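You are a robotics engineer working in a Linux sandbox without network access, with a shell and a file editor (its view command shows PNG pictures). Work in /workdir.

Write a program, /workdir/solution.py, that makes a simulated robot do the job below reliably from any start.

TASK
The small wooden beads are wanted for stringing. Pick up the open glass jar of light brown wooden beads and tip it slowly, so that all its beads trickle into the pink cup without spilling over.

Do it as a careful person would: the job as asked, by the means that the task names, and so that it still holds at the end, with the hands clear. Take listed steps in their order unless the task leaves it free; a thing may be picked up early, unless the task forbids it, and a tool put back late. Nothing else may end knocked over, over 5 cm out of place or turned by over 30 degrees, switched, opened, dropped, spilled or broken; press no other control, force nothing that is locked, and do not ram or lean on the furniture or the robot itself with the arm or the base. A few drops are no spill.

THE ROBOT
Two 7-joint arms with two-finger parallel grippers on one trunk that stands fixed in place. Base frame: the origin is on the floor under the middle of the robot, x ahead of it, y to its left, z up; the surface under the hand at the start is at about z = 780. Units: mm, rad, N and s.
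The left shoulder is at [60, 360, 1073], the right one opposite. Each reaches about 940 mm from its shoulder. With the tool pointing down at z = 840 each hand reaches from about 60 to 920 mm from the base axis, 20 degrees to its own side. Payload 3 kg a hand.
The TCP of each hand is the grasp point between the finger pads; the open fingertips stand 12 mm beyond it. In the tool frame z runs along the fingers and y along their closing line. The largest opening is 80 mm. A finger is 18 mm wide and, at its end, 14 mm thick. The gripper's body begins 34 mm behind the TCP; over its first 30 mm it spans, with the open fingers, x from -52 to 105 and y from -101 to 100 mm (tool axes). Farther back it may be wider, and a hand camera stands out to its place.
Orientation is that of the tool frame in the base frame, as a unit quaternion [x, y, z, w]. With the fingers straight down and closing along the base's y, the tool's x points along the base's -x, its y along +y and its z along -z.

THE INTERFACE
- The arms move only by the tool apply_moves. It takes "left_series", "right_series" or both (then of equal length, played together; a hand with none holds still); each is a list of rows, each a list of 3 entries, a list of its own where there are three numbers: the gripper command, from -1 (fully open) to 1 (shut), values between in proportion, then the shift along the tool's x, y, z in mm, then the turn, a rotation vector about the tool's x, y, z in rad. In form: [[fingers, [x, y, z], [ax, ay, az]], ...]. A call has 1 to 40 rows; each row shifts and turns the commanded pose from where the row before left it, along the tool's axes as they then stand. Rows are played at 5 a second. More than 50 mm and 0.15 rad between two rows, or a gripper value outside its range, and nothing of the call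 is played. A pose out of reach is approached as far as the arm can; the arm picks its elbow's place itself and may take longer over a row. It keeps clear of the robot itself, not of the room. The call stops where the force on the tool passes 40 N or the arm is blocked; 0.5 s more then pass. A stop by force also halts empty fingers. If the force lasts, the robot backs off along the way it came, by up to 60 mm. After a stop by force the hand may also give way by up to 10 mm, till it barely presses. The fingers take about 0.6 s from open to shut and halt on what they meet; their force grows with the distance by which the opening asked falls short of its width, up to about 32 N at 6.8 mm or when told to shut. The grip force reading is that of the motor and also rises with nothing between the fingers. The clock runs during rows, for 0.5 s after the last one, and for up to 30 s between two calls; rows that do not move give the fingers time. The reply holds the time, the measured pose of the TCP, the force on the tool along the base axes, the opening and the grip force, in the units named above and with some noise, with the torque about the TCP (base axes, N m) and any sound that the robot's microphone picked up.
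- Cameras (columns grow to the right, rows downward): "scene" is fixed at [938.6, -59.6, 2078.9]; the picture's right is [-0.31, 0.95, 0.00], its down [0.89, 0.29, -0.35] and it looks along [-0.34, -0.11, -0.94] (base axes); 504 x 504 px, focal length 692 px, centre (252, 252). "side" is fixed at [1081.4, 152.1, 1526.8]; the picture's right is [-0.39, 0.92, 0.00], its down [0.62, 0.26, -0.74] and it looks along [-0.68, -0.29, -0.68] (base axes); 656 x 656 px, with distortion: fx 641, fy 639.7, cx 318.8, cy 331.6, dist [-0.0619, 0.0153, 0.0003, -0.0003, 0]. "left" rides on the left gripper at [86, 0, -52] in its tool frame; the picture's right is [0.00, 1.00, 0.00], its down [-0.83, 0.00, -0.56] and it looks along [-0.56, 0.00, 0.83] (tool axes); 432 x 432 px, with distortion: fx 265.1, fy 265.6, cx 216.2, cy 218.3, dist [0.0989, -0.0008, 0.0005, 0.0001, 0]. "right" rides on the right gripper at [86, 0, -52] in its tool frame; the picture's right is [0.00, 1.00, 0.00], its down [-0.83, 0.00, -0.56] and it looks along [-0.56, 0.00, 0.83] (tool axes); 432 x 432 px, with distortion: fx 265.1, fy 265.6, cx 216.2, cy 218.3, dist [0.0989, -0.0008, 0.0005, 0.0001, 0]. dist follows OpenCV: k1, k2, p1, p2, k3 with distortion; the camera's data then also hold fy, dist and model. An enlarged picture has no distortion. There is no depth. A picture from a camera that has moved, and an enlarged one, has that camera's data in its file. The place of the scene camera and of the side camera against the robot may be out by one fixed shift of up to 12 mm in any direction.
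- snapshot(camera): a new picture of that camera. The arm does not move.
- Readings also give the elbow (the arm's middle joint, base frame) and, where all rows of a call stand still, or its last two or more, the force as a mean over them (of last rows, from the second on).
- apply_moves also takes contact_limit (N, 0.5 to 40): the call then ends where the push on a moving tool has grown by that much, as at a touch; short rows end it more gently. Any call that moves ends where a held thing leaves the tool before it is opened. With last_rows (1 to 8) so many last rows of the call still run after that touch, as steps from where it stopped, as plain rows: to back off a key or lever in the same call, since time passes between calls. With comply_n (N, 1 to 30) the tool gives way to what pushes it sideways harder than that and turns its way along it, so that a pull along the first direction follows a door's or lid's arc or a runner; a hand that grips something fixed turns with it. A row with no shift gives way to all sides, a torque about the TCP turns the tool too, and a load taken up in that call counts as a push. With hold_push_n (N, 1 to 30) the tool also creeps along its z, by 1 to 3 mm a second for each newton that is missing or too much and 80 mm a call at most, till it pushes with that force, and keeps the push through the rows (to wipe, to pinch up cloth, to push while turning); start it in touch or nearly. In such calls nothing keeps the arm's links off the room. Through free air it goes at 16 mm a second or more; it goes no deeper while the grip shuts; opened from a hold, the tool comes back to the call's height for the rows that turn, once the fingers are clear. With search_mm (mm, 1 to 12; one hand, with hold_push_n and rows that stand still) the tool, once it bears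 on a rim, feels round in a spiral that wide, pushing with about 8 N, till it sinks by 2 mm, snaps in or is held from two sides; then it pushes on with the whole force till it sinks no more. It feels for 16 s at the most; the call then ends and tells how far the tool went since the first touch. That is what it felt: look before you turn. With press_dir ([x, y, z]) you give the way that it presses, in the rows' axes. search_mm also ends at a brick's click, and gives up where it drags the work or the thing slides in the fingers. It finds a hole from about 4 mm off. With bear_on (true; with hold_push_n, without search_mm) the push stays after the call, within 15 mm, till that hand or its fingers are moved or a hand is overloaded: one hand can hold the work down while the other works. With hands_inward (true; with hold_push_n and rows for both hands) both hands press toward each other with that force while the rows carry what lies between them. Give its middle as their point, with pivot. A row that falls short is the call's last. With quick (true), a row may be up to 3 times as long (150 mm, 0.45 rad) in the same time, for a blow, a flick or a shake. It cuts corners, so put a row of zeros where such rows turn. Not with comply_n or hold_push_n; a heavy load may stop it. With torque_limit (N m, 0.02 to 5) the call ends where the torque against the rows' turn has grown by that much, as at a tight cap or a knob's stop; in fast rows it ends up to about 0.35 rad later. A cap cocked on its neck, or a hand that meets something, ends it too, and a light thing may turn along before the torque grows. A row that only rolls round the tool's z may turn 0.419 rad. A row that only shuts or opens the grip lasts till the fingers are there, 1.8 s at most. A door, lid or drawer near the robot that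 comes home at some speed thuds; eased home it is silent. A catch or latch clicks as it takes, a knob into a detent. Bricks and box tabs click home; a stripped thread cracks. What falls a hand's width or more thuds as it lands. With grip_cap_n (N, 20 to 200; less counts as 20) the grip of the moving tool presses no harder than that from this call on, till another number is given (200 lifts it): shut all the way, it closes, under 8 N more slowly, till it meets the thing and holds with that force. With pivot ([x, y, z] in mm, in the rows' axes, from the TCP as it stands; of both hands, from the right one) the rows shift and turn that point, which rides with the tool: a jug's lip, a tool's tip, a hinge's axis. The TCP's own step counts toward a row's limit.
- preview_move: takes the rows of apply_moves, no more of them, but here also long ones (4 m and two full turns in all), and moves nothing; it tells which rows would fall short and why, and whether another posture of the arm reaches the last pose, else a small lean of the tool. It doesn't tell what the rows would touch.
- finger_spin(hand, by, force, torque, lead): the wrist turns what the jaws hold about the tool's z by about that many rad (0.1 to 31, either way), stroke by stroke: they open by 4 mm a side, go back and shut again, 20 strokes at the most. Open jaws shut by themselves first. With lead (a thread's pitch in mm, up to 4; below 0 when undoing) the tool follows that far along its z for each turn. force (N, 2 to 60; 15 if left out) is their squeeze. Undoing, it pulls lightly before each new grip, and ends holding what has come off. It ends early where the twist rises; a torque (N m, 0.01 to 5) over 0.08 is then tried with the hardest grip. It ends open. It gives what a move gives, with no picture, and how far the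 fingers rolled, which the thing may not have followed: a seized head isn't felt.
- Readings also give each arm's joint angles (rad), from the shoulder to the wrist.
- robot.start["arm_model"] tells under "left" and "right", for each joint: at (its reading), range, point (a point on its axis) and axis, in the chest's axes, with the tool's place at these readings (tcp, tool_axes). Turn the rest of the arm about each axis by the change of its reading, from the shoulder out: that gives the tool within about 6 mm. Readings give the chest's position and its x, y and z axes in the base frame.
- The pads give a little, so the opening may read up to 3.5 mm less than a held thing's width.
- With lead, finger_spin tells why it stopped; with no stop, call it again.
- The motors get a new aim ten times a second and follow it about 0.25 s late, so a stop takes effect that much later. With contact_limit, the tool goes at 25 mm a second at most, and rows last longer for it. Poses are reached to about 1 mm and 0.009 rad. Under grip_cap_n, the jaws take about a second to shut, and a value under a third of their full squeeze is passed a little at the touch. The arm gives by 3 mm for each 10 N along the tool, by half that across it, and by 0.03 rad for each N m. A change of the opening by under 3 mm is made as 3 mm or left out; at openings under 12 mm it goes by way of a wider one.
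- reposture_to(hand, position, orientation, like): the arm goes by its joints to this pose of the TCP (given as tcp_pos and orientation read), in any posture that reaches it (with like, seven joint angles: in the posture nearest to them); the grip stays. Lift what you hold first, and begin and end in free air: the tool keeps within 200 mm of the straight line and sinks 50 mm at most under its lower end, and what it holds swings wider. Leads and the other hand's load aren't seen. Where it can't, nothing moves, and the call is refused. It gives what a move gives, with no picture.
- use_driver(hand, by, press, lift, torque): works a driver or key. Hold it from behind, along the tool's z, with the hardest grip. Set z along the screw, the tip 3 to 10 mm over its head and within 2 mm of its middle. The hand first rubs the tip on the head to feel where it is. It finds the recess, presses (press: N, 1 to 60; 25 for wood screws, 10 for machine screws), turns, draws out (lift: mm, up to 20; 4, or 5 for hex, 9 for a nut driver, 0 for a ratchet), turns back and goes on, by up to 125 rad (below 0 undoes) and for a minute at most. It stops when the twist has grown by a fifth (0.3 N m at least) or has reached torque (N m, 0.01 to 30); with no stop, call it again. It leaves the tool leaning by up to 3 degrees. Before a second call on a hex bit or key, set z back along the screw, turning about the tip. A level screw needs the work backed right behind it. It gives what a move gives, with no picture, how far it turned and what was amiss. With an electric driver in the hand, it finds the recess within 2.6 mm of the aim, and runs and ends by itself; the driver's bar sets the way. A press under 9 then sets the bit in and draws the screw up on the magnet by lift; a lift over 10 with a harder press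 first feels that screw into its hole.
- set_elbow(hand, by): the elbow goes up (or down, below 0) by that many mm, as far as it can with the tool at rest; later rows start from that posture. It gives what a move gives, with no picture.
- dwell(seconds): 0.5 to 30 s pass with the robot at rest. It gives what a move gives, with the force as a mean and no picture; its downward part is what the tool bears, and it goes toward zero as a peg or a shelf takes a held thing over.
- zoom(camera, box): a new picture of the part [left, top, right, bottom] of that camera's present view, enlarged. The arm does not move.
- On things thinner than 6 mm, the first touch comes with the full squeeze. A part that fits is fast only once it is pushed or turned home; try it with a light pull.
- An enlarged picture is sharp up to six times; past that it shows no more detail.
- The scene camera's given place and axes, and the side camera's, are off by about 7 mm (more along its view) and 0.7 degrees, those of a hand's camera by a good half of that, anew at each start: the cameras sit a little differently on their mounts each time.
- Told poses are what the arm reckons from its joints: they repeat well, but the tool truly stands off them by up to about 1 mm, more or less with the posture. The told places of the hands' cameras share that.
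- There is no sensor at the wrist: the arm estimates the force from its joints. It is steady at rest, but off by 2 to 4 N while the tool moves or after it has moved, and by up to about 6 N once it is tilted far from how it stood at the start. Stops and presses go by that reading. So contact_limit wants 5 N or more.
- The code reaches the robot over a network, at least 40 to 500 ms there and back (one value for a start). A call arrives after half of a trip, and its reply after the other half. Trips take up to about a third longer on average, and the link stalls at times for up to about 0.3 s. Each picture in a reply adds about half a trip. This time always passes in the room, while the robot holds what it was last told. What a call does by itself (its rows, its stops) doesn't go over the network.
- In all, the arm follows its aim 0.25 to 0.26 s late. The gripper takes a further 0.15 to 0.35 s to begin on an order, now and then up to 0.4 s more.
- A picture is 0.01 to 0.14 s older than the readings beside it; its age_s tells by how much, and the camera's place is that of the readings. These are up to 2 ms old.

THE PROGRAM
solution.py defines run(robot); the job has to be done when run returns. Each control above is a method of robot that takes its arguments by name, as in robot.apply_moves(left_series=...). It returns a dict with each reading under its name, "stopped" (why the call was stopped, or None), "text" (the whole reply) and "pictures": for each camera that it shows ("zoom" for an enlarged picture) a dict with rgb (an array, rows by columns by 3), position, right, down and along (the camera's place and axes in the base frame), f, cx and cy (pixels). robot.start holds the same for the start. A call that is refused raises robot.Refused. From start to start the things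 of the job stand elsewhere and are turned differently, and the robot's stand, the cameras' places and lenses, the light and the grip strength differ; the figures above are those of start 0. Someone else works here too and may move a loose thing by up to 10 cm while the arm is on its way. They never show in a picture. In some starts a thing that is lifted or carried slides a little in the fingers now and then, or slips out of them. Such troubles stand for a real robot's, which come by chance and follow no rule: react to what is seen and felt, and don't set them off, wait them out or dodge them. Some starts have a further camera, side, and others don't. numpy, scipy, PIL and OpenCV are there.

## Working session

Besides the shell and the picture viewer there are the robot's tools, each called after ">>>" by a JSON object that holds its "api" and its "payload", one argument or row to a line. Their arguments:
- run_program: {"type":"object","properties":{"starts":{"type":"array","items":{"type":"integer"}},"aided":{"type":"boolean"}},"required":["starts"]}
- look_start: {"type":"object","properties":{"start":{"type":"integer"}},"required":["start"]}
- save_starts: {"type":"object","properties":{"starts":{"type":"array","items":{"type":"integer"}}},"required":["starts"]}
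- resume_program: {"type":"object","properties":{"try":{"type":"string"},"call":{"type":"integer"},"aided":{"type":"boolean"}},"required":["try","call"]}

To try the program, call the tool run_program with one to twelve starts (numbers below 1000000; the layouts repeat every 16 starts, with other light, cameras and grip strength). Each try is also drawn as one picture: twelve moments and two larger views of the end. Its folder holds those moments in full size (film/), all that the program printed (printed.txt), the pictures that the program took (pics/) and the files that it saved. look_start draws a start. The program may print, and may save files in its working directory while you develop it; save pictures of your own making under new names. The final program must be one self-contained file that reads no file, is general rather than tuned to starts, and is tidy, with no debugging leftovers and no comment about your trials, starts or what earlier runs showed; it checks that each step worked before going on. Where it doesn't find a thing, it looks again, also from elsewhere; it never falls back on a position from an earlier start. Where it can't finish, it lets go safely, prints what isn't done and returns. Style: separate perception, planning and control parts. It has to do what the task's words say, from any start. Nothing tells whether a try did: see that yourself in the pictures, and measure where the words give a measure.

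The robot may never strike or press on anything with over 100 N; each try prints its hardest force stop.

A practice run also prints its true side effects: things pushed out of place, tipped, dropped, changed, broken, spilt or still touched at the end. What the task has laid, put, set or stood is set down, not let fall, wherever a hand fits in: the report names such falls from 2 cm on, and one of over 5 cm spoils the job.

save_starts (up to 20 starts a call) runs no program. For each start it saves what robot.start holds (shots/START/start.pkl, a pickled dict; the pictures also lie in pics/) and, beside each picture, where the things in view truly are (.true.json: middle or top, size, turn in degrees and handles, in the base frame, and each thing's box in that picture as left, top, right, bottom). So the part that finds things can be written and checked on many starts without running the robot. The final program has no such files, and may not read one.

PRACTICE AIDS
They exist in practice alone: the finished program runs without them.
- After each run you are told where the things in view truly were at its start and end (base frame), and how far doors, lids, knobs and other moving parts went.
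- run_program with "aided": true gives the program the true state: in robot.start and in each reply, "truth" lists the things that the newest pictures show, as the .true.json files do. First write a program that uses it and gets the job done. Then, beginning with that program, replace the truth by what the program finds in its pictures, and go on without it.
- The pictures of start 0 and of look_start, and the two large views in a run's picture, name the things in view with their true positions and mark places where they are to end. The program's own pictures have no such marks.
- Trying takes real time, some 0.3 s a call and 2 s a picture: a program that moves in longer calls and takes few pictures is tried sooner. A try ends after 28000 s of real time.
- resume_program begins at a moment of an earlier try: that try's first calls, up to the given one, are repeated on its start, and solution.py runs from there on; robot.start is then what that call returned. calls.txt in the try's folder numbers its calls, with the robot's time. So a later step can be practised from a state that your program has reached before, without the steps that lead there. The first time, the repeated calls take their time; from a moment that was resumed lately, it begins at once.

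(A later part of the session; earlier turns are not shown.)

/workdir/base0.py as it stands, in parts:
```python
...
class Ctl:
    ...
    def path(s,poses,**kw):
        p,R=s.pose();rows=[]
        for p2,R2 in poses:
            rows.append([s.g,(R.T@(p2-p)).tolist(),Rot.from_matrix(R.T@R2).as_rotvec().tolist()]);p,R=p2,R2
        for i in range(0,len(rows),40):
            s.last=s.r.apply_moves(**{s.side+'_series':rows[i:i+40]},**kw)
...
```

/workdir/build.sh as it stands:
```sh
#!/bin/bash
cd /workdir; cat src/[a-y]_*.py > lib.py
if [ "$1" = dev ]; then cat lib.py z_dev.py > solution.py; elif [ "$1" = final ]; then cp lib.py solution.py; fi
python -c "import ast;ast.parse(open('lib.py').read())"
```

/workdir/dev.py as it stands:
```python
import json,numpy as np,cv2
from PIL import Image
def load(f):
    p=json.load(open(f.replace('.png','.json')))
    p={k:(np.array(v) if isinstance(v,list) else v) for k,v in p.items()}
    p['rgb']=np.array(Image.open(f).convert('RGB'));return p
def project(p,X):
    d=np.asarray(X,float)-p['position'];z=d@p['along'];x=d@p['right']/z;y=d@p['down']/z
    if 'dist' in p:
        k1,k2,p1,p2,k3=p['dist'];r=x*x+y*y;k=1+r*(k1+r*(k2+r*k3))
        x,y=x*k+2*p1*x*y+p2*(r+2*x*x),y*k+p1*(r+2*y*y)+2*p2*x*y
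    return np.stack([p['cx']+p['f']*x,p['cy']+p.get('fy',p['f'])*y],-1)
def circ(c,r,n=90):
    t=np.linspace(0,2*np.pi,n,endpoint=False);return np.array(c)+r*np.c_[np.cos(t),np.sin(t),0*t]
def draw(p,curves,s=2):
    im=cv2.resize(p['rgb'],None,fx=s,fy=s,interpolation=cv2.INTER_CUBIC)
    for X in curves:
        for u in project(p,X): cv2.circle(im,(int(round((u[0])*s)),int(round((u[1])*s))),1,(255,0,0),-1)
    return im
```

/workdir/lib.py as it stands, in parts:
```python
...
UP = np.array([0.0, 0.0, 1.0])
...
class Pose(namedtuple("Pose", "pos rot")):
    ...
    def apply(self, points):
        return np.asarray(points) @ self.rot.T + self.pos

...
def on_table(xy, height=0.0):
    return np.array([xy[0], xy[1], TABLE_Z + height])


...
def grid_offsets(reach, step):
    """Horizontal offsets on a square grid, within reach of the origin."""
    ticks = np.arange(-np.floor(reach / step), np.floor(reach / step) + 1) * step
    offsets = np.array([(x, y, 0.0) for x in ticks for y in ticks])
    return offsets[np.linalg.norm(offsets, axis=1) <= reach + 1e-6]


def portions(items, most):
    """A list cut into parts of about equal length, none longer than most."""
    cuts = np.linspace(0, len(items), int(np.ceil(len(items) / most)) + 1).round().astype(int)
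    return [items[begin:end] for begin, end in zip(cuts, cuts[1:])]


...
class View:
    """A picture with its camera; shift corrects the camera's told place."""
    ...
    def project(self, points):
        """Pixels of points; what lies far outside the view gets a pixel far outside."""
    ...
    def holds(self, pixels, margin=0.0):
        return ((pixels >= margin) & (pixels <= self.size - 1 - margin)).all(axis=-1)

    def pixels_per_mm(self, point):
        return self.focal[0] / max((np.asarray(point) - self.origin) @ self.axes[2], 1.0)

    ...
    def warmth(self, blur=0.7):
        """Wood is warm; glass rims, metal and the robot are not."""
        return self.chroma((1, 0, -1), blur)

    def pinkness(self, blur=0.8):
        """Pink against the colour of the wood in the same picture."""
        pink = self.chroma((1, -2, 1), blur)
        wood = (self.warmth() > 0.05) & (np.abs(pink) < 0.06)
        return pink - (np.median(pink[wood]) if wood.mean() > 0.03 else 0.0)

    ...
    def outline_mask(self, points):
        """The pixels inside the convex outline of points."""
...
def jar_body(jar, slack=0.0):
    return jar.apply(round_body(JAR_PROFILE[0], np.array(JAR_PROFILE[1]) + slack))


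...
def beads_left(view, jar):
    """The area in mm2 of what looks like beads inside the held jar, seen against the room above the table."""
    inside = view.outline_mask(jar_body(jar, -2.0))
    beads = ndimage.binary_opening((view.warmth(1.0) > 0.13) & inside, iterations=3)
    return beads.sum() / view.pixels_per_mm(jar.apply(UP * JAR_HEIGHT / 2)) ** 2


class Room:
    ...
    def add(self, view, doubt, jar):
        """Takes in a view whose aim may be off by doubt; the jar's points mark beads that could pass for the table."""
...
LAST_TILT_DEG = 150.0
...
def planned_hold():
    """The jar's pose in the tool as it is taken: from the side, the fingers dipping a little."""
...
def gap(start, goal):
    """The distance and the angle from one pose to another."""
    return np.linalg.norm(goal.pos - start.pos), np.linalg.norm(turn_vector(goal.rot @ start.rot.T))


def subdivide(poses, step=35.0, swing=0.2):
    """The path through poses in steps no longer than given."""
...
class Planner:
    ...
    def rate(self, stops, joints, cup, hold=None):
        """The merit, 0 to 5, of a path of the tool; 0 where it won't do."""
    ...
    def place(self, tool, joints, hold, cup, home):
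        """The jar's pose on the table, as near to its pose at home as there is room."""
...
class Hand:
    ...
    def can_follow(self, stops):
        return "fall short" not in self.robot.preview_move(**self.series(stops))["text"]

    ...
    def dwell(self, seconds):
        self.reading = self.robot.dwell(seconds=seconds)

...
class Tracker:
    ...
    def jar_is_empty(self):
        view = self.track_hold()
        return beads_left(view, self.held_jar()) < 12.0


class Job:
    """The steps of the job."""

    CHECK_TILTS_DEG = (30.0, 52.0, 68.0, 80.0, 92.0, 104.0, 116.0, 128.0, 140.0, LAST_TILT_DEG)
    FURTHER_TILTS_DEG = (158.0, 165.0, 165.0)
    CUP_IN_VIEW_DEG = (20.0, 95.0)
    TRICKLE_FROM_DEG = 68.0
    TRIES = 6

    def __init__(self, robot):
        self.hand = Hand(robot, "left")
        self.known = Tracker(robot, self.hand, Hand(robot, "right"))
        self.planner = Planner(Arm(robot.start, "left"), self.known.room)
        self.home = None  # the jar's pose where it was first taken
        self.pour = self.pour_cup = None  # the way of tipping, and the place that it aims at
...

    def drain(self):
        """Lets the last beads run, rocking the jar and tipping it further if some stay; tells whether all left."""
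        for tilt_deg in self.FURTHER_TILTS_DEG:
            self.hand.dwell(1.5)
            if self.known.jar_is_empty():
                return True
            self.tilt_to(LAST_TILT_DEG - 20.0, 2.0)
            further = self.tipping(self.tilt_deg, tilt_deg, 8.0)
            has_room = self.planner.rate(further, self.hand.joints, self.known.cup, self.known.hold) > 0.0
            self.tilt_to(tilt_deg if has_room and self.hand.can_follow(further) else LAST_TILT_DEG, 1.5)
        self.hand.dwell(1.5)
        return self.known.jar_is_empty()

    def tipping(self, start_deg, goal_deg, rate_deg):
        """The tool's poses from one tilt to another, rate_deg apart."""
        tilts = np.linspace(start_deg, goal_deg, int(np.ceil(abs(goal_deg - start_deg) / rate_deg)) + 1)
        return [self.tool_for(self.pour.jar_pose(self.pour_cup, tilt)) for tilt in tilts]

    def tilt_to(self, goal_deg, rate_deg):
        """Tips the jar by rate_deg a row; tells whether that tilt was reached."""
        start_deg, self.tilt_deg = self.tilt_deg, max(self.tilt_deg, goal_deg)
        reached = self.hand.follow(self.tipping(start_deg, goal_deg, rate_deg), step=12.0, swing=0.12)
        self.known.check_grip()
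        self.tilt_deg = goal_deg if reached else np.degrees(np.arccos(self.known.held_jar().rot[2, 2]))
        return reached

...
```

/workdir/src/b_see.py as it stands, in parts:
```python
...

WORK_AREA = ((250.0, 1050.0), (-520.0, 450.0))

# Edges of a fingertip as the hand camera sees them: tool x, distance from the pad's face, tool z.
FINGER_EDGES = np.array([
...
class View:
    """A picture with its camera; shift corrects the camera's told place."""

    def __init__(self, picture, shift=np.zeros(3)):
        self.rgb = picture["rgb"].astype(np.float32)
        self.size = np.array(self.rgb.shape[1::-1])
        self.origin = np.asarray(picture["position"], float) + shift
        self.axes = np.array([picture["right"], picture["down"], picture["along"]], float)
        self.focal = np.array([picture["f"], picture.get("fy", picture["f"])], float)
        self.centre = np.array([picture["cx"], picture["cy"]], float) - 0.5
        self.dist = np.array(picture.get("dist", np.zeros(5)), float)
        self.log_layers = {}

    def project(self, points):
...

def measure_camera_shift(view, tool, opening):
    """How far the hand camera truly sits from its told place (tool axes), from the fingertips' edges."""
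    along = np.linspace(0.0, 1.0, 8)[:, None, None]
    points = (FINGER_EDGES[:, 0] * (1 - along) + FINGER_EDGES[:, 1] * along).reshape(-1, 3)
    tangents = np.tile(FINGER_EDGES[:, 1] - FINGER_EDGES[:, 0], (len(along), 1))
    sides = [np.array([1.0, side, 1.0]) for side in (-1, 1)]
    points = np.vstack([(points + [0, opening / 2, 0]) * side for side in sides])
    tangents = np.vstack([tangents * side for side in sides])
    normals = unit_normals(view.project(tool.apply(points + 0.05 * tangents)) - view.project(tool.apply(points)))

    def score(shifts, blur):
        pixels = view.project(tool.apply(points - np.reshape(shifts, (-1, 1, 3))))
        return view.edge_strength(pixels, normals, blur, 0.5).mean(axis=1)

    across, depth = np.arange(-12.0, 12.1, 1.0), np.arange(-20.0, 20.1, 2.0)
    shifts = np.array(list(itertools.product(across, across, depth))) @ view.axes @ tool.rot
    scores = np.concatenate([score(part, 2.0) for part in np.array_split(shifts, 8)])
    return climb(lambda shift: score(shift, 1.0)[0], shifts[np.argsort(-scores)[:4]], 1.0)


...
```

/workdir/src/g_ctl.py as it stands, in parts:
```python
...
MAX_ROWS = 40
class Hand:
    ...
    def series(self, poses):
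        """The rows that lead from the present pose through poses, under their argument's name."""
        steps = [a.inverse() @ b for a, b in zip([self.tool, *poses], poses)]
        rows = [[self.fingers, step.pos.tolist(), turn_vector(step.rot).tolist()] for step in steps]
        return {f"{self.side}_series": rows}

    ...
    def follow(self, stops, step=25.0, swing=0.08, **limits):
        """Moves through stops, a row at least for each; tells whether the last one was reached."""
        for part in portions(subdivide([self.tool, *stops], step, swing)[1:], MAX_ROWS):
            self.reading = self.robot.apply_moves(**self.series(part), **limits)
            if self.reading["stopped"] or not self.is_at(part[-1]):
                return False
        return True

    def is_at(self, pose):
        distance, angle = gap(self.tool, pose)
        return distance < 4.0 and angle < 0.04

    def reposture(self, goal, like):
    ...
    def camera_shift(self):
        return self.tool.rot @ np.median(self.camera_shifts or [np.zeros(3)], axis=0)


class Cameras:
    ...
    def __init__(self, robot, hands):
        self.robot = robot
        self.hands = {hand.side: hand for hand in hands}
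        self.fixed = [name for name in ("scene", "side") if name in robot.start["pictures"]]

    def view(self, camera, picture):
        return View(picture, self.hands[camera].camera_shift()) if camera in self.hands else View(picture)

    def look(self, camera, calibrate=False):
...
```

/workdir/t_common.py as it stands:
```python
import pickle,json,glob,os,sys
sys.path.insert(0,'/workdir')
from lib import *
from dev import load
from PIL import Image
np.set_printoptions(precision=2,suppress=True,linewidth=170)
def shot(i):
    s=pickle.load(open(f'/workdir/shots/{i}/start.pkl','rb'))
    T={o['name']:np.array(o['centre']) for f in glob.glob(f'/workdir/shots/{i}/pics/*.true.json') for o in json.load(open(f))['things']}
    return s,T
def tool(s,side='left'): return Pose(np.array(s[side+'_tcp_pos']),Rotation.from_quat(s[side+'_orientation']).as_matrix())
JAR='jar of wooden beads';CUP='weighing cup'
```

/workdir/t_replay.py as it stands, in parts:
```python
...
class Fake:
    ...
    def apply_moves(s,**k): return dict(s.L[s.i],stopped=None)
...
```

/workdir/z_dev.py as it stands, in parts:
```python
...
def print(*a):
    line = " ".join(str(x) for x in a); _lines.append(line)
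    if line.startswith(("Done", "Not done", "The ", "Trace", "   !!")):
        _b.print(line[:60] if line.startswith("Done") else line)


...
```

View /workdir/view/m1.png

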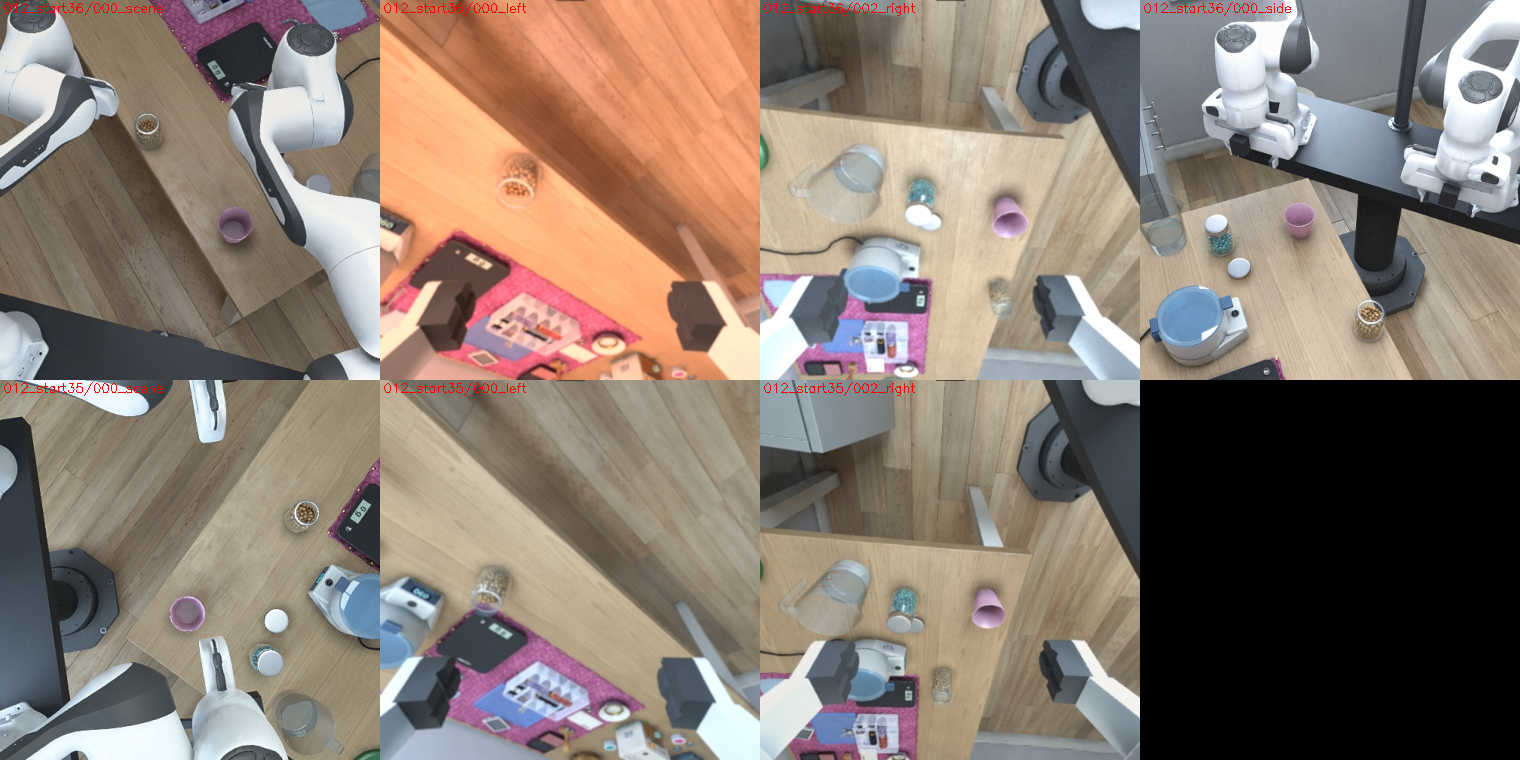

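>>> {"api": "save_starts", "payload": {
  "starts": [36,100,101,102,103,104,105,106,107,108,109,110,111,112,113,114,115,116,117,118]
}}

```text
shots/36: start.pkl, pics/000_scene.true.json, pics/000_right.true.json, pics/000_left.true.json, pics/000_side.true.json
shots/100: start.pkl, pics/000_scene.true.json, pics/000_right.true.json, pics/000_left.true.json, pics/000_side.true.json
shots/101: start.pkl, pics/000_scene.true.json, pics/000_right.true.json, pics/000_left.true.json, pics/000_side.true.json
shots/102: start.pkl, pics/000_scene.true.json, pics/000_right.true.json, pics/000_left.true.json, pics/000_side.true.json
shots/103: start.pkl, pics/000_scene.true.json, pics/000_right.true.json, pics/000_left.true.json, pics/000_side.true.json
shots/104: start.pkl, pics/000_scene.true.json, pics/000_right.true.json, pics/000_left.true.json, pics/000_side.true.json
shots/105: start.pkl, pics/000_scene.true.json, pics/000_right.true.json, pics/000_left.true.json, pics/000_side.true.json
shots/106: start.pkl, pics/000_scene.true.json, pics/000_right.true.json, pics/000_left.true.json, pics/000_side.true.json
shots/107: start.pkl, pics/000_scene.true.json, pics/000_right.true.json, pics/000_left.true.json
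shots/108: start.pkl, pics/000_scene.true.json, pics/000_right.true.json, pics/000_left.true.json, pics/000_side.true.json
shots/109: start.pkl, pics/000_scene.true.json, pics/000_right.true.json, pics/000_left.true.json, pics/000_side.true.json
shots/110: start.pkl, pics/000_scene.true.json, pics/000_right.true.json, pics/000_left.true.json, pics/000_side.true.json
shots/111: start.pkl, pics/000_scene.true.json, pics/000_right.true.json, pics/000_left.true.json, pics/000_side.true.json
shots/112: start.pkl, pics/000_scene.true.json, pics/000_right.true.json, pics/000_left.true.json, pics/000_side.true.json
shots/113: start.pkl, pics/000_scene.true.json, pics/000_right.true.json, pics/000_left.true.json, pics/000_side.true.json
shots/114: start.pkl, pics/000_scene.true.json, pics/000_right.true.json, pics/000_left.true.json, pics/000_side.true.json
shots/115: start.pkl, pics/000_scene.true.json, pics/000_right.true.json, pics/000_left.true.json, pics/000_side.true.json
shots/116: start.pkl, pics/000_scene.true.json, pics/000_right.true.json, pics/000_left.true.json, pics/000_side.true.json
shots/117: start.pkl, pics/000_scene.true.json, pics/000_right.true.json, pics/000_left.true.json, pics/000_side.true.json
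shots/118: start.pkl, pics/000_scene.true.json, pics/000_right.true.json, pics/000_left.true.json, pics/000_side.true.json
```

>>> {"api": "save_starts", "payload": {
  "starts": [119,120,121,122,123,124,125,126,127,128,129,130,131,132,133,134,135,136,137,138]
}}

```text
shots/119: start.pkl, pics/000_scene.true.json, pics/000_right.true.json, pics/000_left.true.json, pics/000_side.true.json
shots/120: start.pkl, pics/000_scene.true.json, pics/000_right.true.json, pics/000_left.true.json, pics/000_side.true.json
shots/121: start.pkl, pics/000_scene.true.json, pics/000_right.true.json, pics/000_left.true.json, pics/000_side.true.json
shots/122: start.pkl, pics/000_scene.true.json, pics/000_right.true.json, pics/000_left.true.json, pics/000_side.true.json
shots/123: start.pkl, pics/000_scene.true.json, pics/000_right.true.json, pics/000_left.true.json, pics/000_side.true.json
shots/124: start.pkl, pics/000_scene.true.json, pics/000_right.true.json, pics/000_left.true.json, pics/000_side.true.json
shots/125: start.pkl, pics/000_scene.true.json, pics/000_right.true.json, pics/000_left.true.json, pics/000_side.true.json
shots/126: start.pkl, pics/000_scene.true.json, pics/000_right.true.json, pics/000_left.true.json, pics/000_side.true.json
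shots/127: start.pkl, pics/000_scene.true.json, pics/000_right.true.json, pics/000_left.true.json, pics/000_side.true.json
shots/128: start.pkl, pics/000_scene.true.json, pics/000_right.true.json, pics/000_left.true.json, pics/000_side.true.json
shots/129: start.pkl, pics/000_scene.true.json, pics/000_right.true.json, pics/000_left.true.json, pics/000_side.true.json
shots/130: start.pkl, pics/000_scene.true.json, pics/000_right.true.json, pics/000_left.true.json, pics/000_side.true.json
shots/131: start.pkl, pics/000_scene.true.json, pics/000_right.true.json, pics/000_left.true.json, pics/000_side.true.json
shots/132: start.pkl, pics/000_scene.true.json, pics/000_right.true.json, pics/000_left.true.json, pics/000_side.true.json
shots/133: start.pkl, pics/000_scene.true.json, pics/000_right.true.json, pics/000_left.true.json, pics/000_side.true.json
shots/134: start.pkl, pics/000_scene.true.json, pics/000_right.true.json, pics/000_left.true.json, pics/000_side.true.json
shots/135: start.pkl, pics/000_scene.true.json, pics/000_right.true.json, pics/000_left.true.json, pics/000_side.true.json
shots/136: start.pkl, pics/000_scene.true.json, pics/000_right.true.json, pics/000_left.true.json, pics/000_side.true.json
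shots/137: start.pkl, pics/000_scene.true.json, pics/000_right.true.json, pics/000_left.true.json, pics/000_side.true.json
shots/138: start.pkl, pics/000_scene.true.json, pics/000_right.true.json, pics/000_left.true.json, pics/000_side.true.json
```

>>> {"api": "save_starts", "payload": {
  "starts": [139,140,141,142,143,144,145,146,147,148,149,150,151,152,153,154,155,156,157,158]
}}

```text
shots/139: start.pkl, pics/000_scene.true.json, pics/000_right.true.json, pics/000_left.true.json, pics/000_side.true.json
shots/140: start.pkl, pics/000_scene.true.json, pics/000_right.true.json, pics/000_left.true.json, pics/000_side.true.json
shots/141: start.pkl, pics/000_scene.true.json, pics/000_right.true.json, pics/000_left.true.json, pics/000_side.true.json
shots/142: start.pkl, pics/000_scene.true.json, pics/000_right.true.json, pics/000_left.true.json, pics/000_side.true.json
shots/143: start.pkl, pics/000_scene.true.json, pics/000_right.true.json, pics/000_left.true.json, pics/000_side.true.json
shots/144: start.pkl, pics/000_scene.true.json, pics/000_right.true.json, pics/000_left.true.json, pics/000_side.true.json
shots/145: start.pkl, pics/000_scene.true.json, pics/000_right.true.json, pics/000_left.true.json, pics/000_side.true.json
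shots/146: start.pkl, pics/000_scene.true.json, pics/000_right.true.json, pics/000_left.true.json, pics/000_side.true.json
shots/147: start.pkl, pics/000_scene.true.json, pics/000_right.true.json, pics/000_left.true.json, pics/000_side.true.json
shots/148: start.pkl, pics/000_scene.true.json, pics/000_right.true.json, pics/000_left.true.json, pics/000_side.true.json
shots/149: start.pkl, pics/000_scene.true.json, pics/000_right.true.json, pics/000_left.true.json, pics/000_side.true.json
shots/150: start.pkl, pics/000_scene.true.json, pics/000_right.true.json, pics/000_left.true.json, pics/000_side.true.json
shots/151: start.pkl, pics/000_scene.true.json, pics/000_right.true.json, pics/000_left.true.json, pics/000_side.true.json
shots/152: start.pkl, pics/000_scene.true.json, pics/000_right.true.json, pics/000_left.true.json, pics/000_side.true.json
shots/153: start.pkl, pics/000_scene.true.json, pics/000_right.true.json, pics/000_left.true.json, pics/000_side.true.json
shots/154: start.pkl, pics/000_scene.true.json, pics/000_right.true.json, pics/000_left.true.json, pics/000_side.true.json
shots/155: start.pkl, pics/000_scene.true.json, pics/000_right.true.json, pics/000_left.true.json, pics/000_side.true.json
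shots/156: start.pkl, pics/000_scene.true.json, pics/000_right.true.json, pics/000_left.true.json, pics/000_side.true.json
shots/157: start.pkl, pics/000_scene.true.json, pics/000_right.true.json, pics/000_left.true.json, pics/000_side.true.json
shots/158: start.pkl, pics/000_scene.true.json, pics/000_right.true.json, pics/000_left.true.json, pics/000_side.true.json
```

>>> {"api": "save_starts", "payload": {
  "starts": [159,160,161,162,163,164,165,166,167,168,169,170,171,172,173,174,175,176,177,178]
}}

```text
shots/159: start.pkl, pics/000_scene.true.json, pics/000_right.true.json, pics/000_left.true.json
shots/160: start.pkl, pics/000_scene.true.json, pics/000_right.true.json, pics/000_left.true.json, pics/000_side.true.json
shots/161: start.pkl, pics/000_scene.true.json, pics/000_right.true.json, pics/000_left.true.json, pics/000_side.true.json
shots/162: start.pkl, pics/000_scene.true.json, pics/000_right.true.json, pics/000_left.true.json, pics/000_side.true.json
shots/163: start.pkl, pics/000_scene.true.json, pics/000_right.true.json, pics/000_left.true.json, pics/000_side.true.json
shots/164: start.pkl, pics/000_scene.true.json, pics/000_right.true.json, pics/000_left.true.json, pics/000_side.true.json
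shots/165: start.pkl, pics/000_scene.true.json, pics/000_right.true.json, pics/000_left.true.json
shots/166: start.pkl, pics/000_scene.true.json, pics/000_right.true.json, pics/000_left.true.json, pics/000_side.true.json
shots/167: start.pkl, pics/000_scene.true.json, pics/000_right.true.json, pics/000_left.true.json, pics/000_side.true.json
shots/168: start.pkl, pics/000_scene.true.json, pics/000_right.true.json, pics/000_left.true.json, pics/000_side.true.json
shots/169: start.pkl, pics/000_scene.true.json, pics/000_right.true.json, pics/000_left.true.json, pics/000_side.true.json
shots/170: start.pkl, pics/000_scene.true.json, pics/000_right.true.json, pics/000_left.true.json, pics/000_side.true.json
shots/171: start.pkl, pics/000_scene.true.json, pics/000_right.true.json, pics/000_left.true.json, pics/000_side.true.json
shots/172: start.pkl, pics/000_scene.true.json, pics/000_right.true.json, pics/000_left.true.json, pics/000_side.true.json
shots/173: start.pkl, pics/000_scene.true.json, pics/000_right.true.json, pics/000_left.true.json, pics/000_side.true.json
shots/174: start.pkl, pics/000_scene.true.json, pics/000_right.true.json, pics/000_left.true.json, pics/000_side.true.json
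shots/175: start.pkl, pics/000_scene.true.json, pics/000_right.true.json, pics/000_left.true.json, pics/000_side.true.json
shots/176: start.pkl, pics/000_scene.true.json, pics/000_right.true.json, pics/000_left.true.json, pics/000_side.true.json
shots/177: start.pkl, pics/000_scene.true.json, pics/000_right.true.json, pics/000_left.true.json, pics/000_side.true.json
shots/178: start.pkl, pics/000_scene.true.json, pics/000_right.true.json, pics/000_left.true.json, pics/000_side.true.json
```

>>> {"api": "save_starts", "payload": {
  "starts": [179,180,181,182,183,184,185,186,187,188,189,190,191,192,193,194,195,196,197,198]
}}

```text
shots/179: start.pkl, pics/000_scene.true.json, pics/000_right.true.json, pics/000_left.true.json, pics/000_side.true.json
shots/180: start.pkl, pics/000_scene.true.json, pics/000_right.true.json, pics/000_left.true.json, pics/000_side.true.json
shots/181: start.pkl, pics/000_scene.true.json, pics/000_right.true.json, pics/000_left.true.json, pics/000_side.true.json
shots/182: start.pkl, pics/000_scene.true.json, pics/000_right.true.json, pics/000_left.true.json, pics/000_side.true.json
shots/183: start.pkl, pics/000_scene.true.json, pics/000_right.true.json, pics/000_left.true.json, pics/000_side.true.json
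shots/184: start.pkl, pics/000_scene.true.json, pics/000_right.true.json, pics/000_left.true.json, pics/000_side.true.json
shots/185: start.pkl, pics/000_scene.true.json, pics/000_right.true.json, pics/000_left.true.json, pics/000_side.true.json
shots/186: start.pkl, pics/000_scene.true.json, pics/000_right.true.json, pics/000_left.true.json, pics/000_side.true.json
shots/187: start.pkl, pics/000_scene.true.json, pics/000_right.true.json, pics/000_left.true.json, pics/000_side.true.json
shots/188: start.pkl, pics/000_scene.true.json, pics/000_right.true.json, pics/000_left.true.json, pics/000_side.true.json
shots/189: start.pkl, pics/000_scene.true.json, pics/000_right.true.json, pics/000_left.true.json, pics/000_side.true.json
shots/190: start.pkl, pics/000_scene.true.json, pics/000_right.true.json, pics/000_left.true.json, pics/000_side.true.json
shots/191: start.pkl, pics/000_scene.true.json, pics/000_right.true.json, pics/000_left.true.json, pics/000_side.true.json
shots/192: start.pkl, pics/000_scene.true.json, pics/000_right.true.json, pics/000_left.true.json, pics/000_side.true.json
shots/193: start.pkl, pics/000_scene.true.json, pics/000_right.true.json, pics/000_left.true.json, pics/000_side.true.json
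shots/194: start.pkl, pics/000_scene.true.json, pics/000_right.true.json, pics/000_left.true.json, pics/000_side.true.json
shots/195: start.pkl, pics/000_scene.true.json, pics/000_right.true.json, pics/000_left.true.json, pics/000_side.true.json
shots/196: start.pkl, pics/000_scene.true.json, pics/000_right.true.json, pics/000_left.true.json
shots/197: start.pkl, pics/000_scene.true.json, pics/000_right.true.json, pics/000_left.true.json, pics/000_side.true.json
shots/198: start.pkl, pics/000_scene.true.json, pics/000_right.true.json, pics/000_left.true.json, pics/000_side.true.json
```

```bash
cd /workdir && cat > /tmp/w4.py <<'E'
import sys; sys.path.insert(0,"/workdir")
from t_common import *
ids=sorted(int(x) for x in os.listdir('/workdir/shots') if x.isdigit())
rows=[]
g=np.stack(np.meshgrid(np.arange(350,950,6.),np.arange(-400,350,6.),[780.]),-1).reshape(-1,3)
for i in ids:
    s=pickle.load(open(f'/workdir/shots/{i}/start.pkl','rb'))
    for c,p in s['pictures'].items():
        v=View(p); px=v.project(g); px=px[v.holds(px,2)]
        rgb=cv2.GaussianBlur(v.rgb,(0,0),1.0)[px[:,1].astype(int),px[:,0].astype(int)]
        l=np.log(rgb+4); u=np.stack([l[:,0]-l[:,2],l[:,0]+l[:,2]-2*l[:,1]],1)
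        d=np.linalg.norm(u[::10,None]-u[None],axis=2)<0.05
        best=d[d.sum(1).argmax()]
        gray=v.rgb.mean(2); noise=np.median(np.abs(gray-cv2.medianBlur(gray,3)))
        lap=np.abs(cv2.Laplacian(cv2.GaussianBlur(gray,(0,0),0.6),cv2.CV_32F)); 
        rows.append((i,c,*np.median(u[best],0),best.mean(),np.median(rgb[best].mean(1)),np.abs(gray-cv2.GaussianBlur(gray,(0,0),1.0)).mean(),np.percentile(lap,99),(v.rgb.max(2)>250).mean()))
A=np.array([r[2:] for r in rows]); print(np.percentile(A,[0,2,10,50,90,98,100],axis=0))
for r in rows:
    if abs(r[2]-0.3)>0.17 or abs(r[3]+0.07)>0.09 or r[5]<80 or r[5]>205 or r[8]>0.08: print(r[:2],np.array(r[2:]))
pickle.dump(rows,open('/tmp/w4.pkl','wb'))
E
python3 /tmp/w4.py
```

```text
[[  0.1   -0.12   0.31 107.46   1.19  15.89   0.  ]
 [  0.13  -0.11   0.42 122.25   1.42  20.9    0.  ]
 [  0.18  -0.1    0.51 140.05   1.81  26.41   0.  ]
 [  0.24  -0.07   0.64 164.77   2.71  44.42   0.02]
 [  0.3   -0.05   0.71 184.77   4.03  71.21   0.07]
 [  0.34  -0.03   0.76 199.38   5.07  89.69   0.11]
 [  0.68  -0.01   0.82 227.56   6.05 100.84   0.33]]
(5, 'scene') [  0.13  -0.09   0.55 133.29   3.93  62.28   0.  ]
(24, 'scene') [  0.13  -0.04   0.57 154.15   3.34  55.74   0.09]
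(25, 'scene') [  0.11  -0.11   0.55 123.09   3.72  75.21   0.01]
(25, 'side') [  0.11  -0.09   0.5  156.8    2.12  38.27   0.07]
(36, 'left') [  0.68  -0.03   0.31 188.13   1.3   20.72   0.33]
(101, 'scene') [  0.18  -0.05   0.44 121.11   3.47  60.41   0.12]
(102, 'side') [  0.21  -0.09   0.43 121.18   2.5   45.52   0.08]
(103, 'scene') [  0.27  -0.05   0.57 156.79   4.39  82.67   0.08]
(104, 'scene') [  0.21  -0.05   0.67 200.3    3.67  57.56   0.1 ]
(106, 'side') [  0.14  -0.08   0.52 168.88   2.24  41.24   0.08]
(111, 'left') [  0.3   -0.09   0.66 208.81   4.12  60.22   0.12]
(112, 'side') [  0.22  -0.08   0.52 122.9    3.52  62.56   0.08]
(115, 'side') [  0.1   -0.09   0.59 177.76   3.47  67.42   0.08]
(116, 'scene') [  0.21  -0.07   0.64 172.99   3.03  54.17   0.08]
(118, 'side') [  0.1   -0.08   0.59 155.88   2.56  47.31   0.01]
(119, 'scene') [  0.17  -0.09   0.63 170.75   3.18  62.76   0.09]
(121, 'scene') [  0.17  -0.07   0.58 165.56   4.14  67.01   0.08]
(122, 'scene') [  0.26  -0.07   0.68 138.54   2.96  59.51   0.09]
(130, 'side') [  0.13  -0.11   0.54 184.24   2.74  42.56   0.08]
(131, 'side') [  0.18  -0.07   0.55 189.74   3.79  66.66   0.1 ]
(133, 'side') [  0.21  -0.08   0.58 139.95   2.75  46.04   0.09]
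(138, 'side') [  0.24  -0.1    0.62 122.45   1.96  42.66   0.17]
(140, 'side') [  0.21  -0.05   0.45 191.94   2.75  48.09   0.09]
(143, 'scene') [  0.25  -0.05   0.65 197.38   4.02  69.64   0.12]
(143, 'right') [  0.24  -0.07   0.64 212.24   3.23  55.62   0.13]
(147, 'side') [  0.24  -0.05   0.61 189.26   3.26  60.4    0.08]
(148, 'scene') [  0.16  -0.1    0.52 128.84   2.84  52.53   0.08]
(148, 'side') [  0.16  -0.09   0.39 193.3    2.92  57.5    0.11]
(149, 'side') [  0.38  -0.12   0.52 128.16   3.36  59.19   0.1 ]
(150, 'side') [  0.24  -0.07   0.46 210.27   3.86  69.18   0.12]
(151, 'side') [  0.18  -0.09   0.54 190.38   2.61  48.53   0.09]
(159, 'left') [  0.12  -0.11   0.65 198.07   2.38  38.68   0.08]
(160, 'left') [  0.12  -0.11   0.66 184.75   2.26  35.7    0.05]
(172, 'side') [  0.18  -0.09   0.48 227.56   2.4   46.32   0.28]
(178, 'side') [  0.14  -0.06   0.58 186.59   2.29  39.26   0.08]
(180, 'side') [  0.21  -0.08   0.47 121.3    2.37  39.99   0.08]
(183, 'side') [  0.2   -0.05   0.57 218.08   2.19  40.46   0.19]
(186, 'side') [  0.2   -0.07   0.52 210.68   2.44  42.79   0.12]
(187, 'side') [  0.23  -0.07   0.51 142.1    2.81  46.95   0.12]
```

```bash
cd /workdir && python3 - <<'E'
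import re
p='src/b_see.py'; s=open(p).read()
s=s.replace('''WORK_AREA = ((250.0, 1050.0), (-520.0, 450.0))
''','''WORK_AREA = ((250.0, 1050.0), (-520.0, 450.0))
WOOD_TINT = np.log([1.09, 1.0, 0.857])  # the table's red, green and blue in a camera without a colour cast
''')
s=s.replace('''    """A picture with its camera; shift corrects the camera's told place."""

    def __init__(self, picture, shift=np.zeros(3)):
        self.rgb = picture["rgb"].astype(np.float32)
''','''    """A picture with its camera; shift corrects the camera's told place, and gains its colour cast."""

    def __init__(self, picture, shift=np.zeros(3), gains=np.ones(3)):
        self.rgb = (picture["rgb"] * gains).astype(np.float32)
''')
s=s.replace('''def measure_camera_shift(''','''def measure_colour_gains(view):
    """The gains of red, green and blue that give wood, the commonest colour of the work area, its true tint."""
    pixels = view.project(on_table(np.mean(WORK_AREA, axis=1)) + grid_offsets(380.0, 8.0))
    columns, rows = pixels[view.holds(pixels)].round().astype(int).T
    colours = np.log(cv2.GaussianBlur(view.rgb, (0, 0), 1.0)[rows, columns] + 4.0)
    tints = colours - colours[:, 1:2]
    alike = np.linalg.norm(tints[::20, None] - tints, axis=2) < 0.035
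    return np.exp(WOOD_TINT - np.median(tints[alike[alike.sum(axis=1).argmax()]], axis=0))


def measure_camera_shift(''')
open(p,'w').write(s)

p='src/g_ctl.py'; s=open(p).read()
s=s.replace('''        for part in portions(subdivide([self.tool, *stops], step, swing)[1:], MAX_ROWS):
            self.reading = self.robot.apply_moves(**self.series(part), **limits)
            if self.reading["stopped"] or not self.is_at(part[-1]):
                return False
        return True

    def is_at(self, pose):
        distance, angle = gap(self.tool, pose)
        return distance < 4.0 and angle < 0.04
''','''        path = subdivide([self.tool, *stops], step, swing)[1:]
        return all(self.play(part, **limits) for part in portions(path, MAX_ROWS))

    def play(self, poses, **limits):
        """Plays a row for each pose, and one more if the last is narrowly missed; tells whether it was reached."""
        self.reading = self.robot.apply_moves(**self.series(poses), **limits)
        if not self.reading["stopped"] and not self.is_at(poses[-1]) and self.is_at(poses[-1], slack=3.0):
            self.reading = self.robot.apply_moves(**self.series(poses[-1:]), **limits)
        return not self.reading["stopped"] and self.is_at(poses[-1])

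    def is_at(self, pose, slack=1.0):
        distance, angle = gap(self.tool, pose)
        return distance < 4.0 * slack and angle < 0.04 * slack
''')
s=s.replace('''        self.fixed = [name for name in ("scene", "side") if name in robot.start["pictures"]]

    def view(self, camera, picture):
        return View(picture, self.hands[camera].camera_shift()) if camera in self.hands else View(picture)
''','''        self.gains = {name: measure_colour_gains(View(picture)) for name, picture in robot.start["pictures"].items()}
        self.fixed = [name for name in ("scene", "side") if name in self.gains]

    def view(self, camera, picture):
        shift = self.hands[camera].camera_shift() if camera in self.hands else np.zeros(3)
        return View(picture, shift, self.gains[camera])
''')
open(p,'w').write(s)
E
./build.sh dev; cat > /tmp/w5.py <<'E'
import sys; sys.path.insert(0,"/workdir")
from t_common import *
ids=sorted(int(x) for x in os.listdir('/workdir/shots') if x.isdigit())
R={}
for i in ids:
    s=pickle.load(open(f'/workdir/shots/{i}/start.pkl','rb'))
    for c,p in s['pictures'].items():
        g=measure_colour_gains(View(p)); R.setdefault(c,[]).append(g)
        if np.abs(np.log(g)).max()>0.11: print(i,c,g)
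for c in R: print(c,np.percentile(R[c],[0,5,50,95,100],axis=0).T.round(3).tolist())
E
time python3 /tmp/w5.py
```

```text
36 left [0.79 1.   1.22]
129 right [0.9  1.   1.06]
scene [[0.924, 0.97, 1.009, 1.054, 1.091], [1.0, 1.0, 1.0, 1.0, 1.0], [0.93, 0.956, 0.988, 1.027, 1.065]]
right [[0.895, 0.954, 1.0, 1.04, 1.061], [1.0, 1.0, 1.0, 1.0, 1.0], [0.961, 0.979, 1.01, 1.054, 1.072]]
left [[0.786, 0.962, 0.997, 1.05, 1.086], [1.0, 1.0, 1.0, 1.0, 1.0], [0.948, 0.974, 1.013, 1.05, 1.218]]
side [[0.94, 0.967, 1.01, 1.054, 1.087], [1.0, 1.0, 1.0, 1.0, 1.0], [0.935, 0.956, 0.992, 1.032, 1.099]]
real	0m57.199s
user	0m35.539s
sys	0m21.363s
```

```bash
cd /workdir && cat > /tmp/w6.py <<'E'
import sys; sys.path.insert(0,"/workdir")
from t_log import *
data=pickle.load(open('/tmp/w1.pkl','rb'))
P=planned_hold()
want=float(sys.argv[1]); ims=[]
seen=set()
for run,fr in data.items():
    s=run.split('start')[1]
    if not fr or s in seen: continue
    seen.add(s)
    g=measure_colour_gains(View(load(f'/workdir/runs/{run}/pics/000_left.png')))
    f=min(fr,key=lambda f:abs(f[0]-want))
    v=View(load(f[1]),gains=g); v.origin=f[2]; jar=f[3]@P
    cup=[x[4] for x in fr if x[4] is not None][-1][:2]
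    inside=v.outline_mask(jar_body(jar,-2.0))
    pink=v.pinkness()>0.055
    beads=ndimage.binary_opening((v.warmth(1.0)>float(sys.argv[2]))&inside&~pink,iterations=3)
    a=beads.sum()/v.pixels_per_mm(jar.apply(UP*49))**2
    im=np.clip(v.rgb,0,255).astype(np.uint8)
    for m,c in ((inside,(0,0,255)),(beads,(255,0,0))):
        cv2.drawContours(im,cv2.findContours(m.astype(np.uint8),cv2.RETR_EXTERNAL,cv2.CHAIN_APPROX_NONE)[0],-1,c,1)
    im=im[150:432,75:357].copy()
    cv2.putText(im,f"{s} t{f[0]:.0f} a{a:.0f} p{(pink&inside).sum()/inside.sum():.2f}",(3,20),0,0.7,(255,0,0),2)
    ims.append(cv2.resize(im,(200,200),interpolation=cv2.INTER_AREA))
while len(ims)%8: ims.append(ims[0]*0)
cv2.imwrite('/workdir/view/m1.png',np.vstack([np.hstack(ims[i:i+8]) for i in range(0,len(ims),8)])[...,::-1])
E
python3 /tmp/w6.py 140 0.11
```

```text
(no output)
```

View /workdir/view/m1.png

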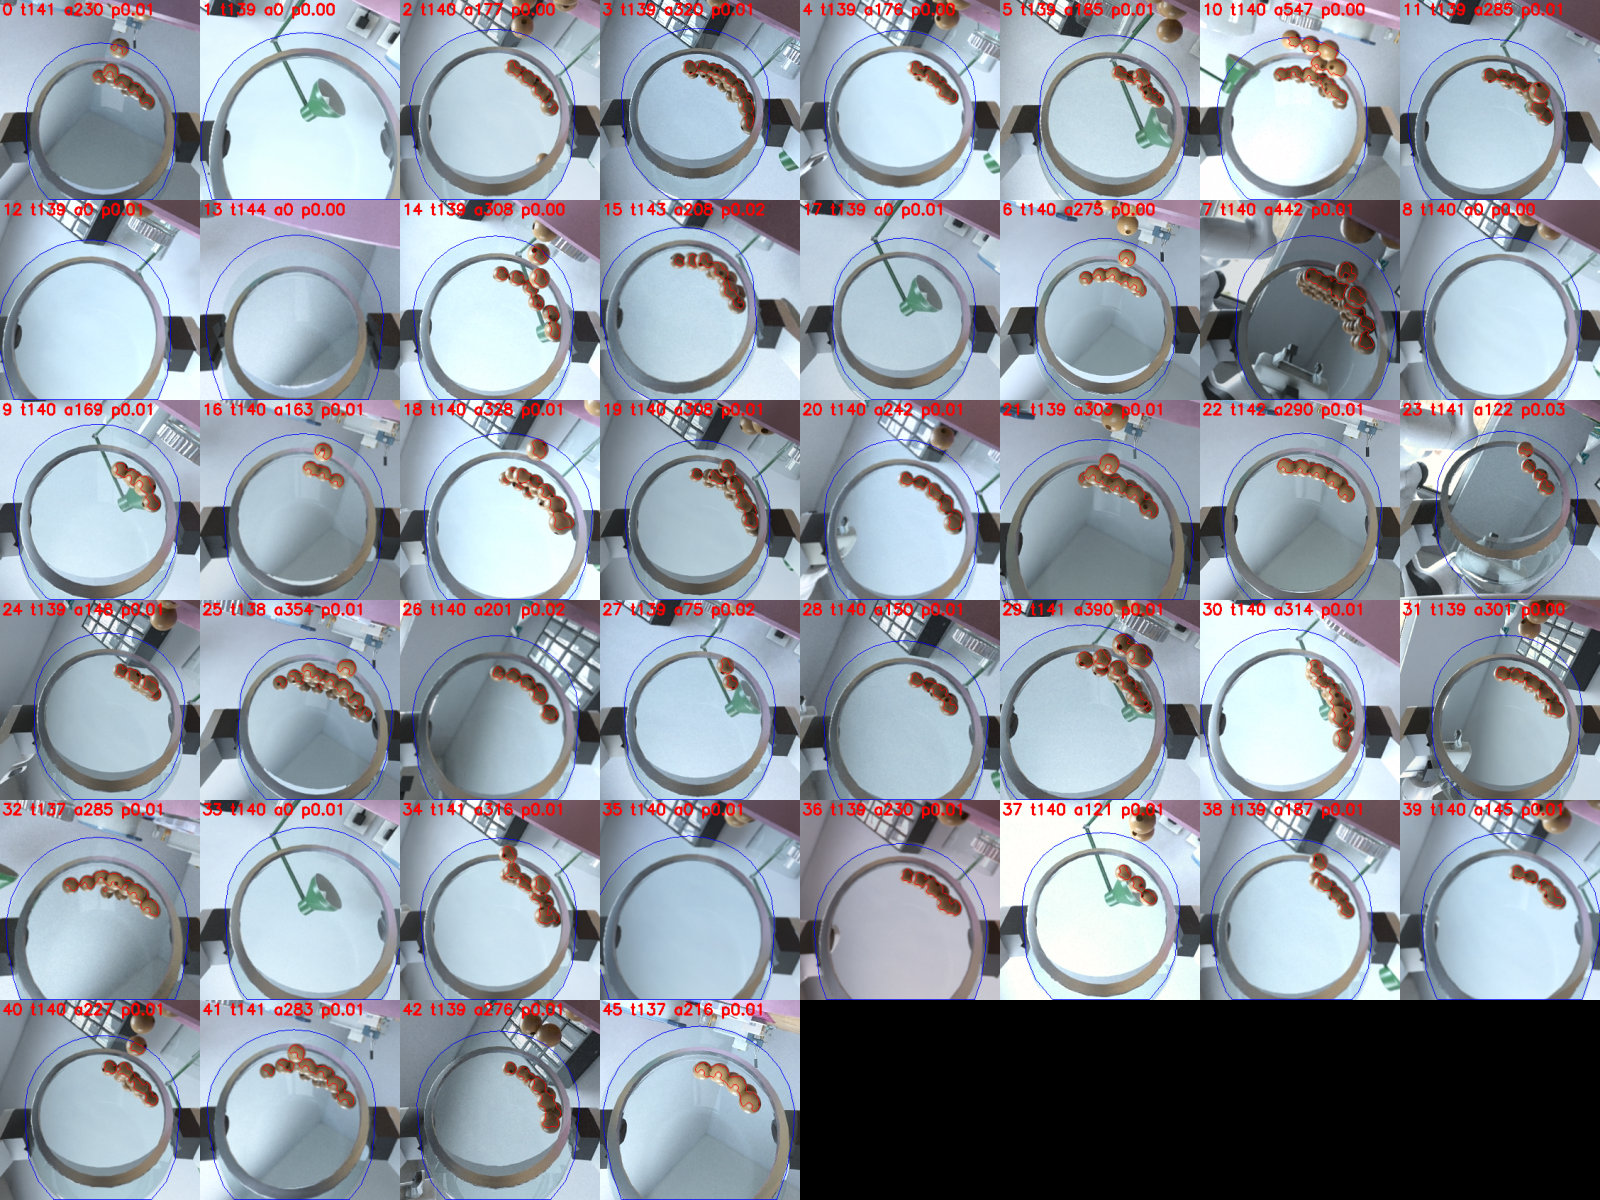

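```bash
cd /workdir && cat > /tmp/w7.py <<'E'
import sys; sys.path.insert(0,"/workdir")
from t_log import *
data=pickle.load(open('/tmp/w1.pkl','rb'))
P=planned_hold(); out=[]
for run,fr in data.items():
    if not fr: continue
    g=measure_colour_gains(View(load(f'/workdir/runs/{run}/pics/000_left.png')))
    f=min(fr,key=lambda f:abs(f[0]-150))
    v=View(load(f[1]),gains=g); v.origin=f[2]; jar=f[3]@P
    inside=v.outline_mask(jar_body(jar,-2.0)); pink=v.pinkness()>0.055
    out.append([ndimage.binary_opening((v.warmth(1.0)>t)&inside&~pink,iterations=3).sum()/v.pixels_per_mm(jar.apply(UP*49))**2 for t in (0.06,0.08,0.09,0.10,0.11,0.12)])
out=np.array(out); print(out.max(0),(out>12).sum(0),len(out))
E
python3 /tmp/w7.py
```

```text
[429.91 180.82 130.46   0.     0.     0.  ] [42 22  3  0  0  0] 45
```

```bash
cd /workdir && python3 - <<'E'
p='src/d_ring.py'; s=open(p).read()
s=s.replace('''    beads = ndimage.binary_opening((view.warmth(1.0) > 0.13) & inside, iterations=3)
''','''    beads = ndimage.binary_opening(inside & (view.warmth(1.0) > 0.12) & (view.pinkness() < 0.055), iterations=3)
''')
open(p,'w').write(s)
p='src/h_job.py'; s=open(p).read()
s=s.replace('''    CHECK_TILTS_DEG = (30.0, 52.0, 68.0, 80.0, 92.0, 104.0, 116.0, 128.0, 140.0, LAST_TILT_DEG)
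    FURTHER_TILTS_DEG = (158.0, 165.0, 165.0)
''','''    CHECK_TILTS_DEG = (30.0, 52.0, 68.0, 80.0, 92.0, 104.0, 116.0, 128.0, 140.0, LAST_TILT_DEG)
    FURTHER_TILTS_DEG = (158.0, 165.0, 165.0)
    JAR_IN_VIEW_DEG = 139.0  # at steeper tilts the cup hides the jar's mouth from the hand camera
''')
old=s[s.index('    def drain(self):'):s.index('    def tipping(self')]
new='''    def drain(self):
        """Lets the last beads run, tipping the jar further if some stay; tells whether all have left."""
        for tilt_deg in self.FURTHER_TILTS_DEG:
            if self.runs_empty():
                return True
            further = self.tipping(self.tilt_deg, tilt_deg, 8.0)
            has_room = self.planner.rate(further, self.hand.joints, self.known.cup, self.known.hold) > 0.0
            self.tilt_to(tilt_deg if has_room and self.hand.can_follow(further) else LAST_TILT_DEG, 1.5)
        return self.runs_empty()

    def runs_empty(self):
        """Waits for the trickle to end, then tips the jar back a little and looks into it."""
        self.hand.dwell(2.0)
        self.tilt_to(self.JAR_IN_VIEW_DEG, 1.5)
        return self.known.jar_is_empty()

'''
s=s.replace(old,new)
open(p,'w').write(s)
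E
./build.sh dev; awk 'length>120' lib.py; cat src/e_room.py
```

```text
class Room:
    """Heights of the things on the table: space is free wherever some view sees wood through it."""

    STEP = 10.0
    CORNER = np.array([WORK_AREA[0][0], WORK_AREA[1][0], TABLE_Z + 5.0])
    CELLS = (80, 97, 13)
    FAR = 150.0

    def __init__(self):
        self.points = self.CORNER + self.STEP * np.moveaxis(np.indices(self.CELLS), 0, -1)
        self.free = np.zeros(self.CELLS, bool)
        self.covered = np.zeros(self.CELLS, int)
        self.distance = np.full(self.CELLS, self.FAR)

    def add(self, view, doubt, jar):
        """Takes in a view whose aim may be off by doubt; the jar's points mark beads that could pass for the table."""
        other = ndimage.binary_opening(~view.woodiness(), iterations=2) | view.outline_mask(jar)
        pixels = view.project(self.points)
        seen = view.holds(pixels)
        depth = np.maximum((self.points - view.origin) @ view.axes[2], 1.0)
        gap = read_pixels(ndimage.distance_transform_edt(~other), pixels, 0.0) * depth / view.focal[0]
        self.free |= seen & (gap > doubt)
        self.covered += seen

    def leave_out(self, xy, radius):
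        """Frees the space of a thing that is tracked by itself."""
        self.free |= np.linalg.norm(self.points[..., :2] - xy, axis=-1) < radius

    def settle(self):
        """Works out the distances to what stands on the table."""
        filled = ~self.free & (self.covered >= 2)
        standing = ndimage.binary_dilation(ndimage.binary_opening(filled[..., :2].all(axis=2), np.ones((3, 3))))
        filled = np.logical_or.accumulate(filled[..., ::-1], axis=2)[..., ::-1] & standing[..., None]
        if filled.any():
            self.distance = np.minimum(ndimage.distance_transform_edt(~filled, self.STEP), self.FAR)

    def clearance(self, points):
        index = (points - self.CORNER) / self.STEP
        within = np.clip(index, 0, np.array(self.CELLS) - 1)
        beyond = np.linalg.norm(index - within, axis=-1) * self.STEP
        return np.hypot(ndimage.map_coordinates(self.distance, np.moveaxis(within, -1, 0), order=1), beyond)
```

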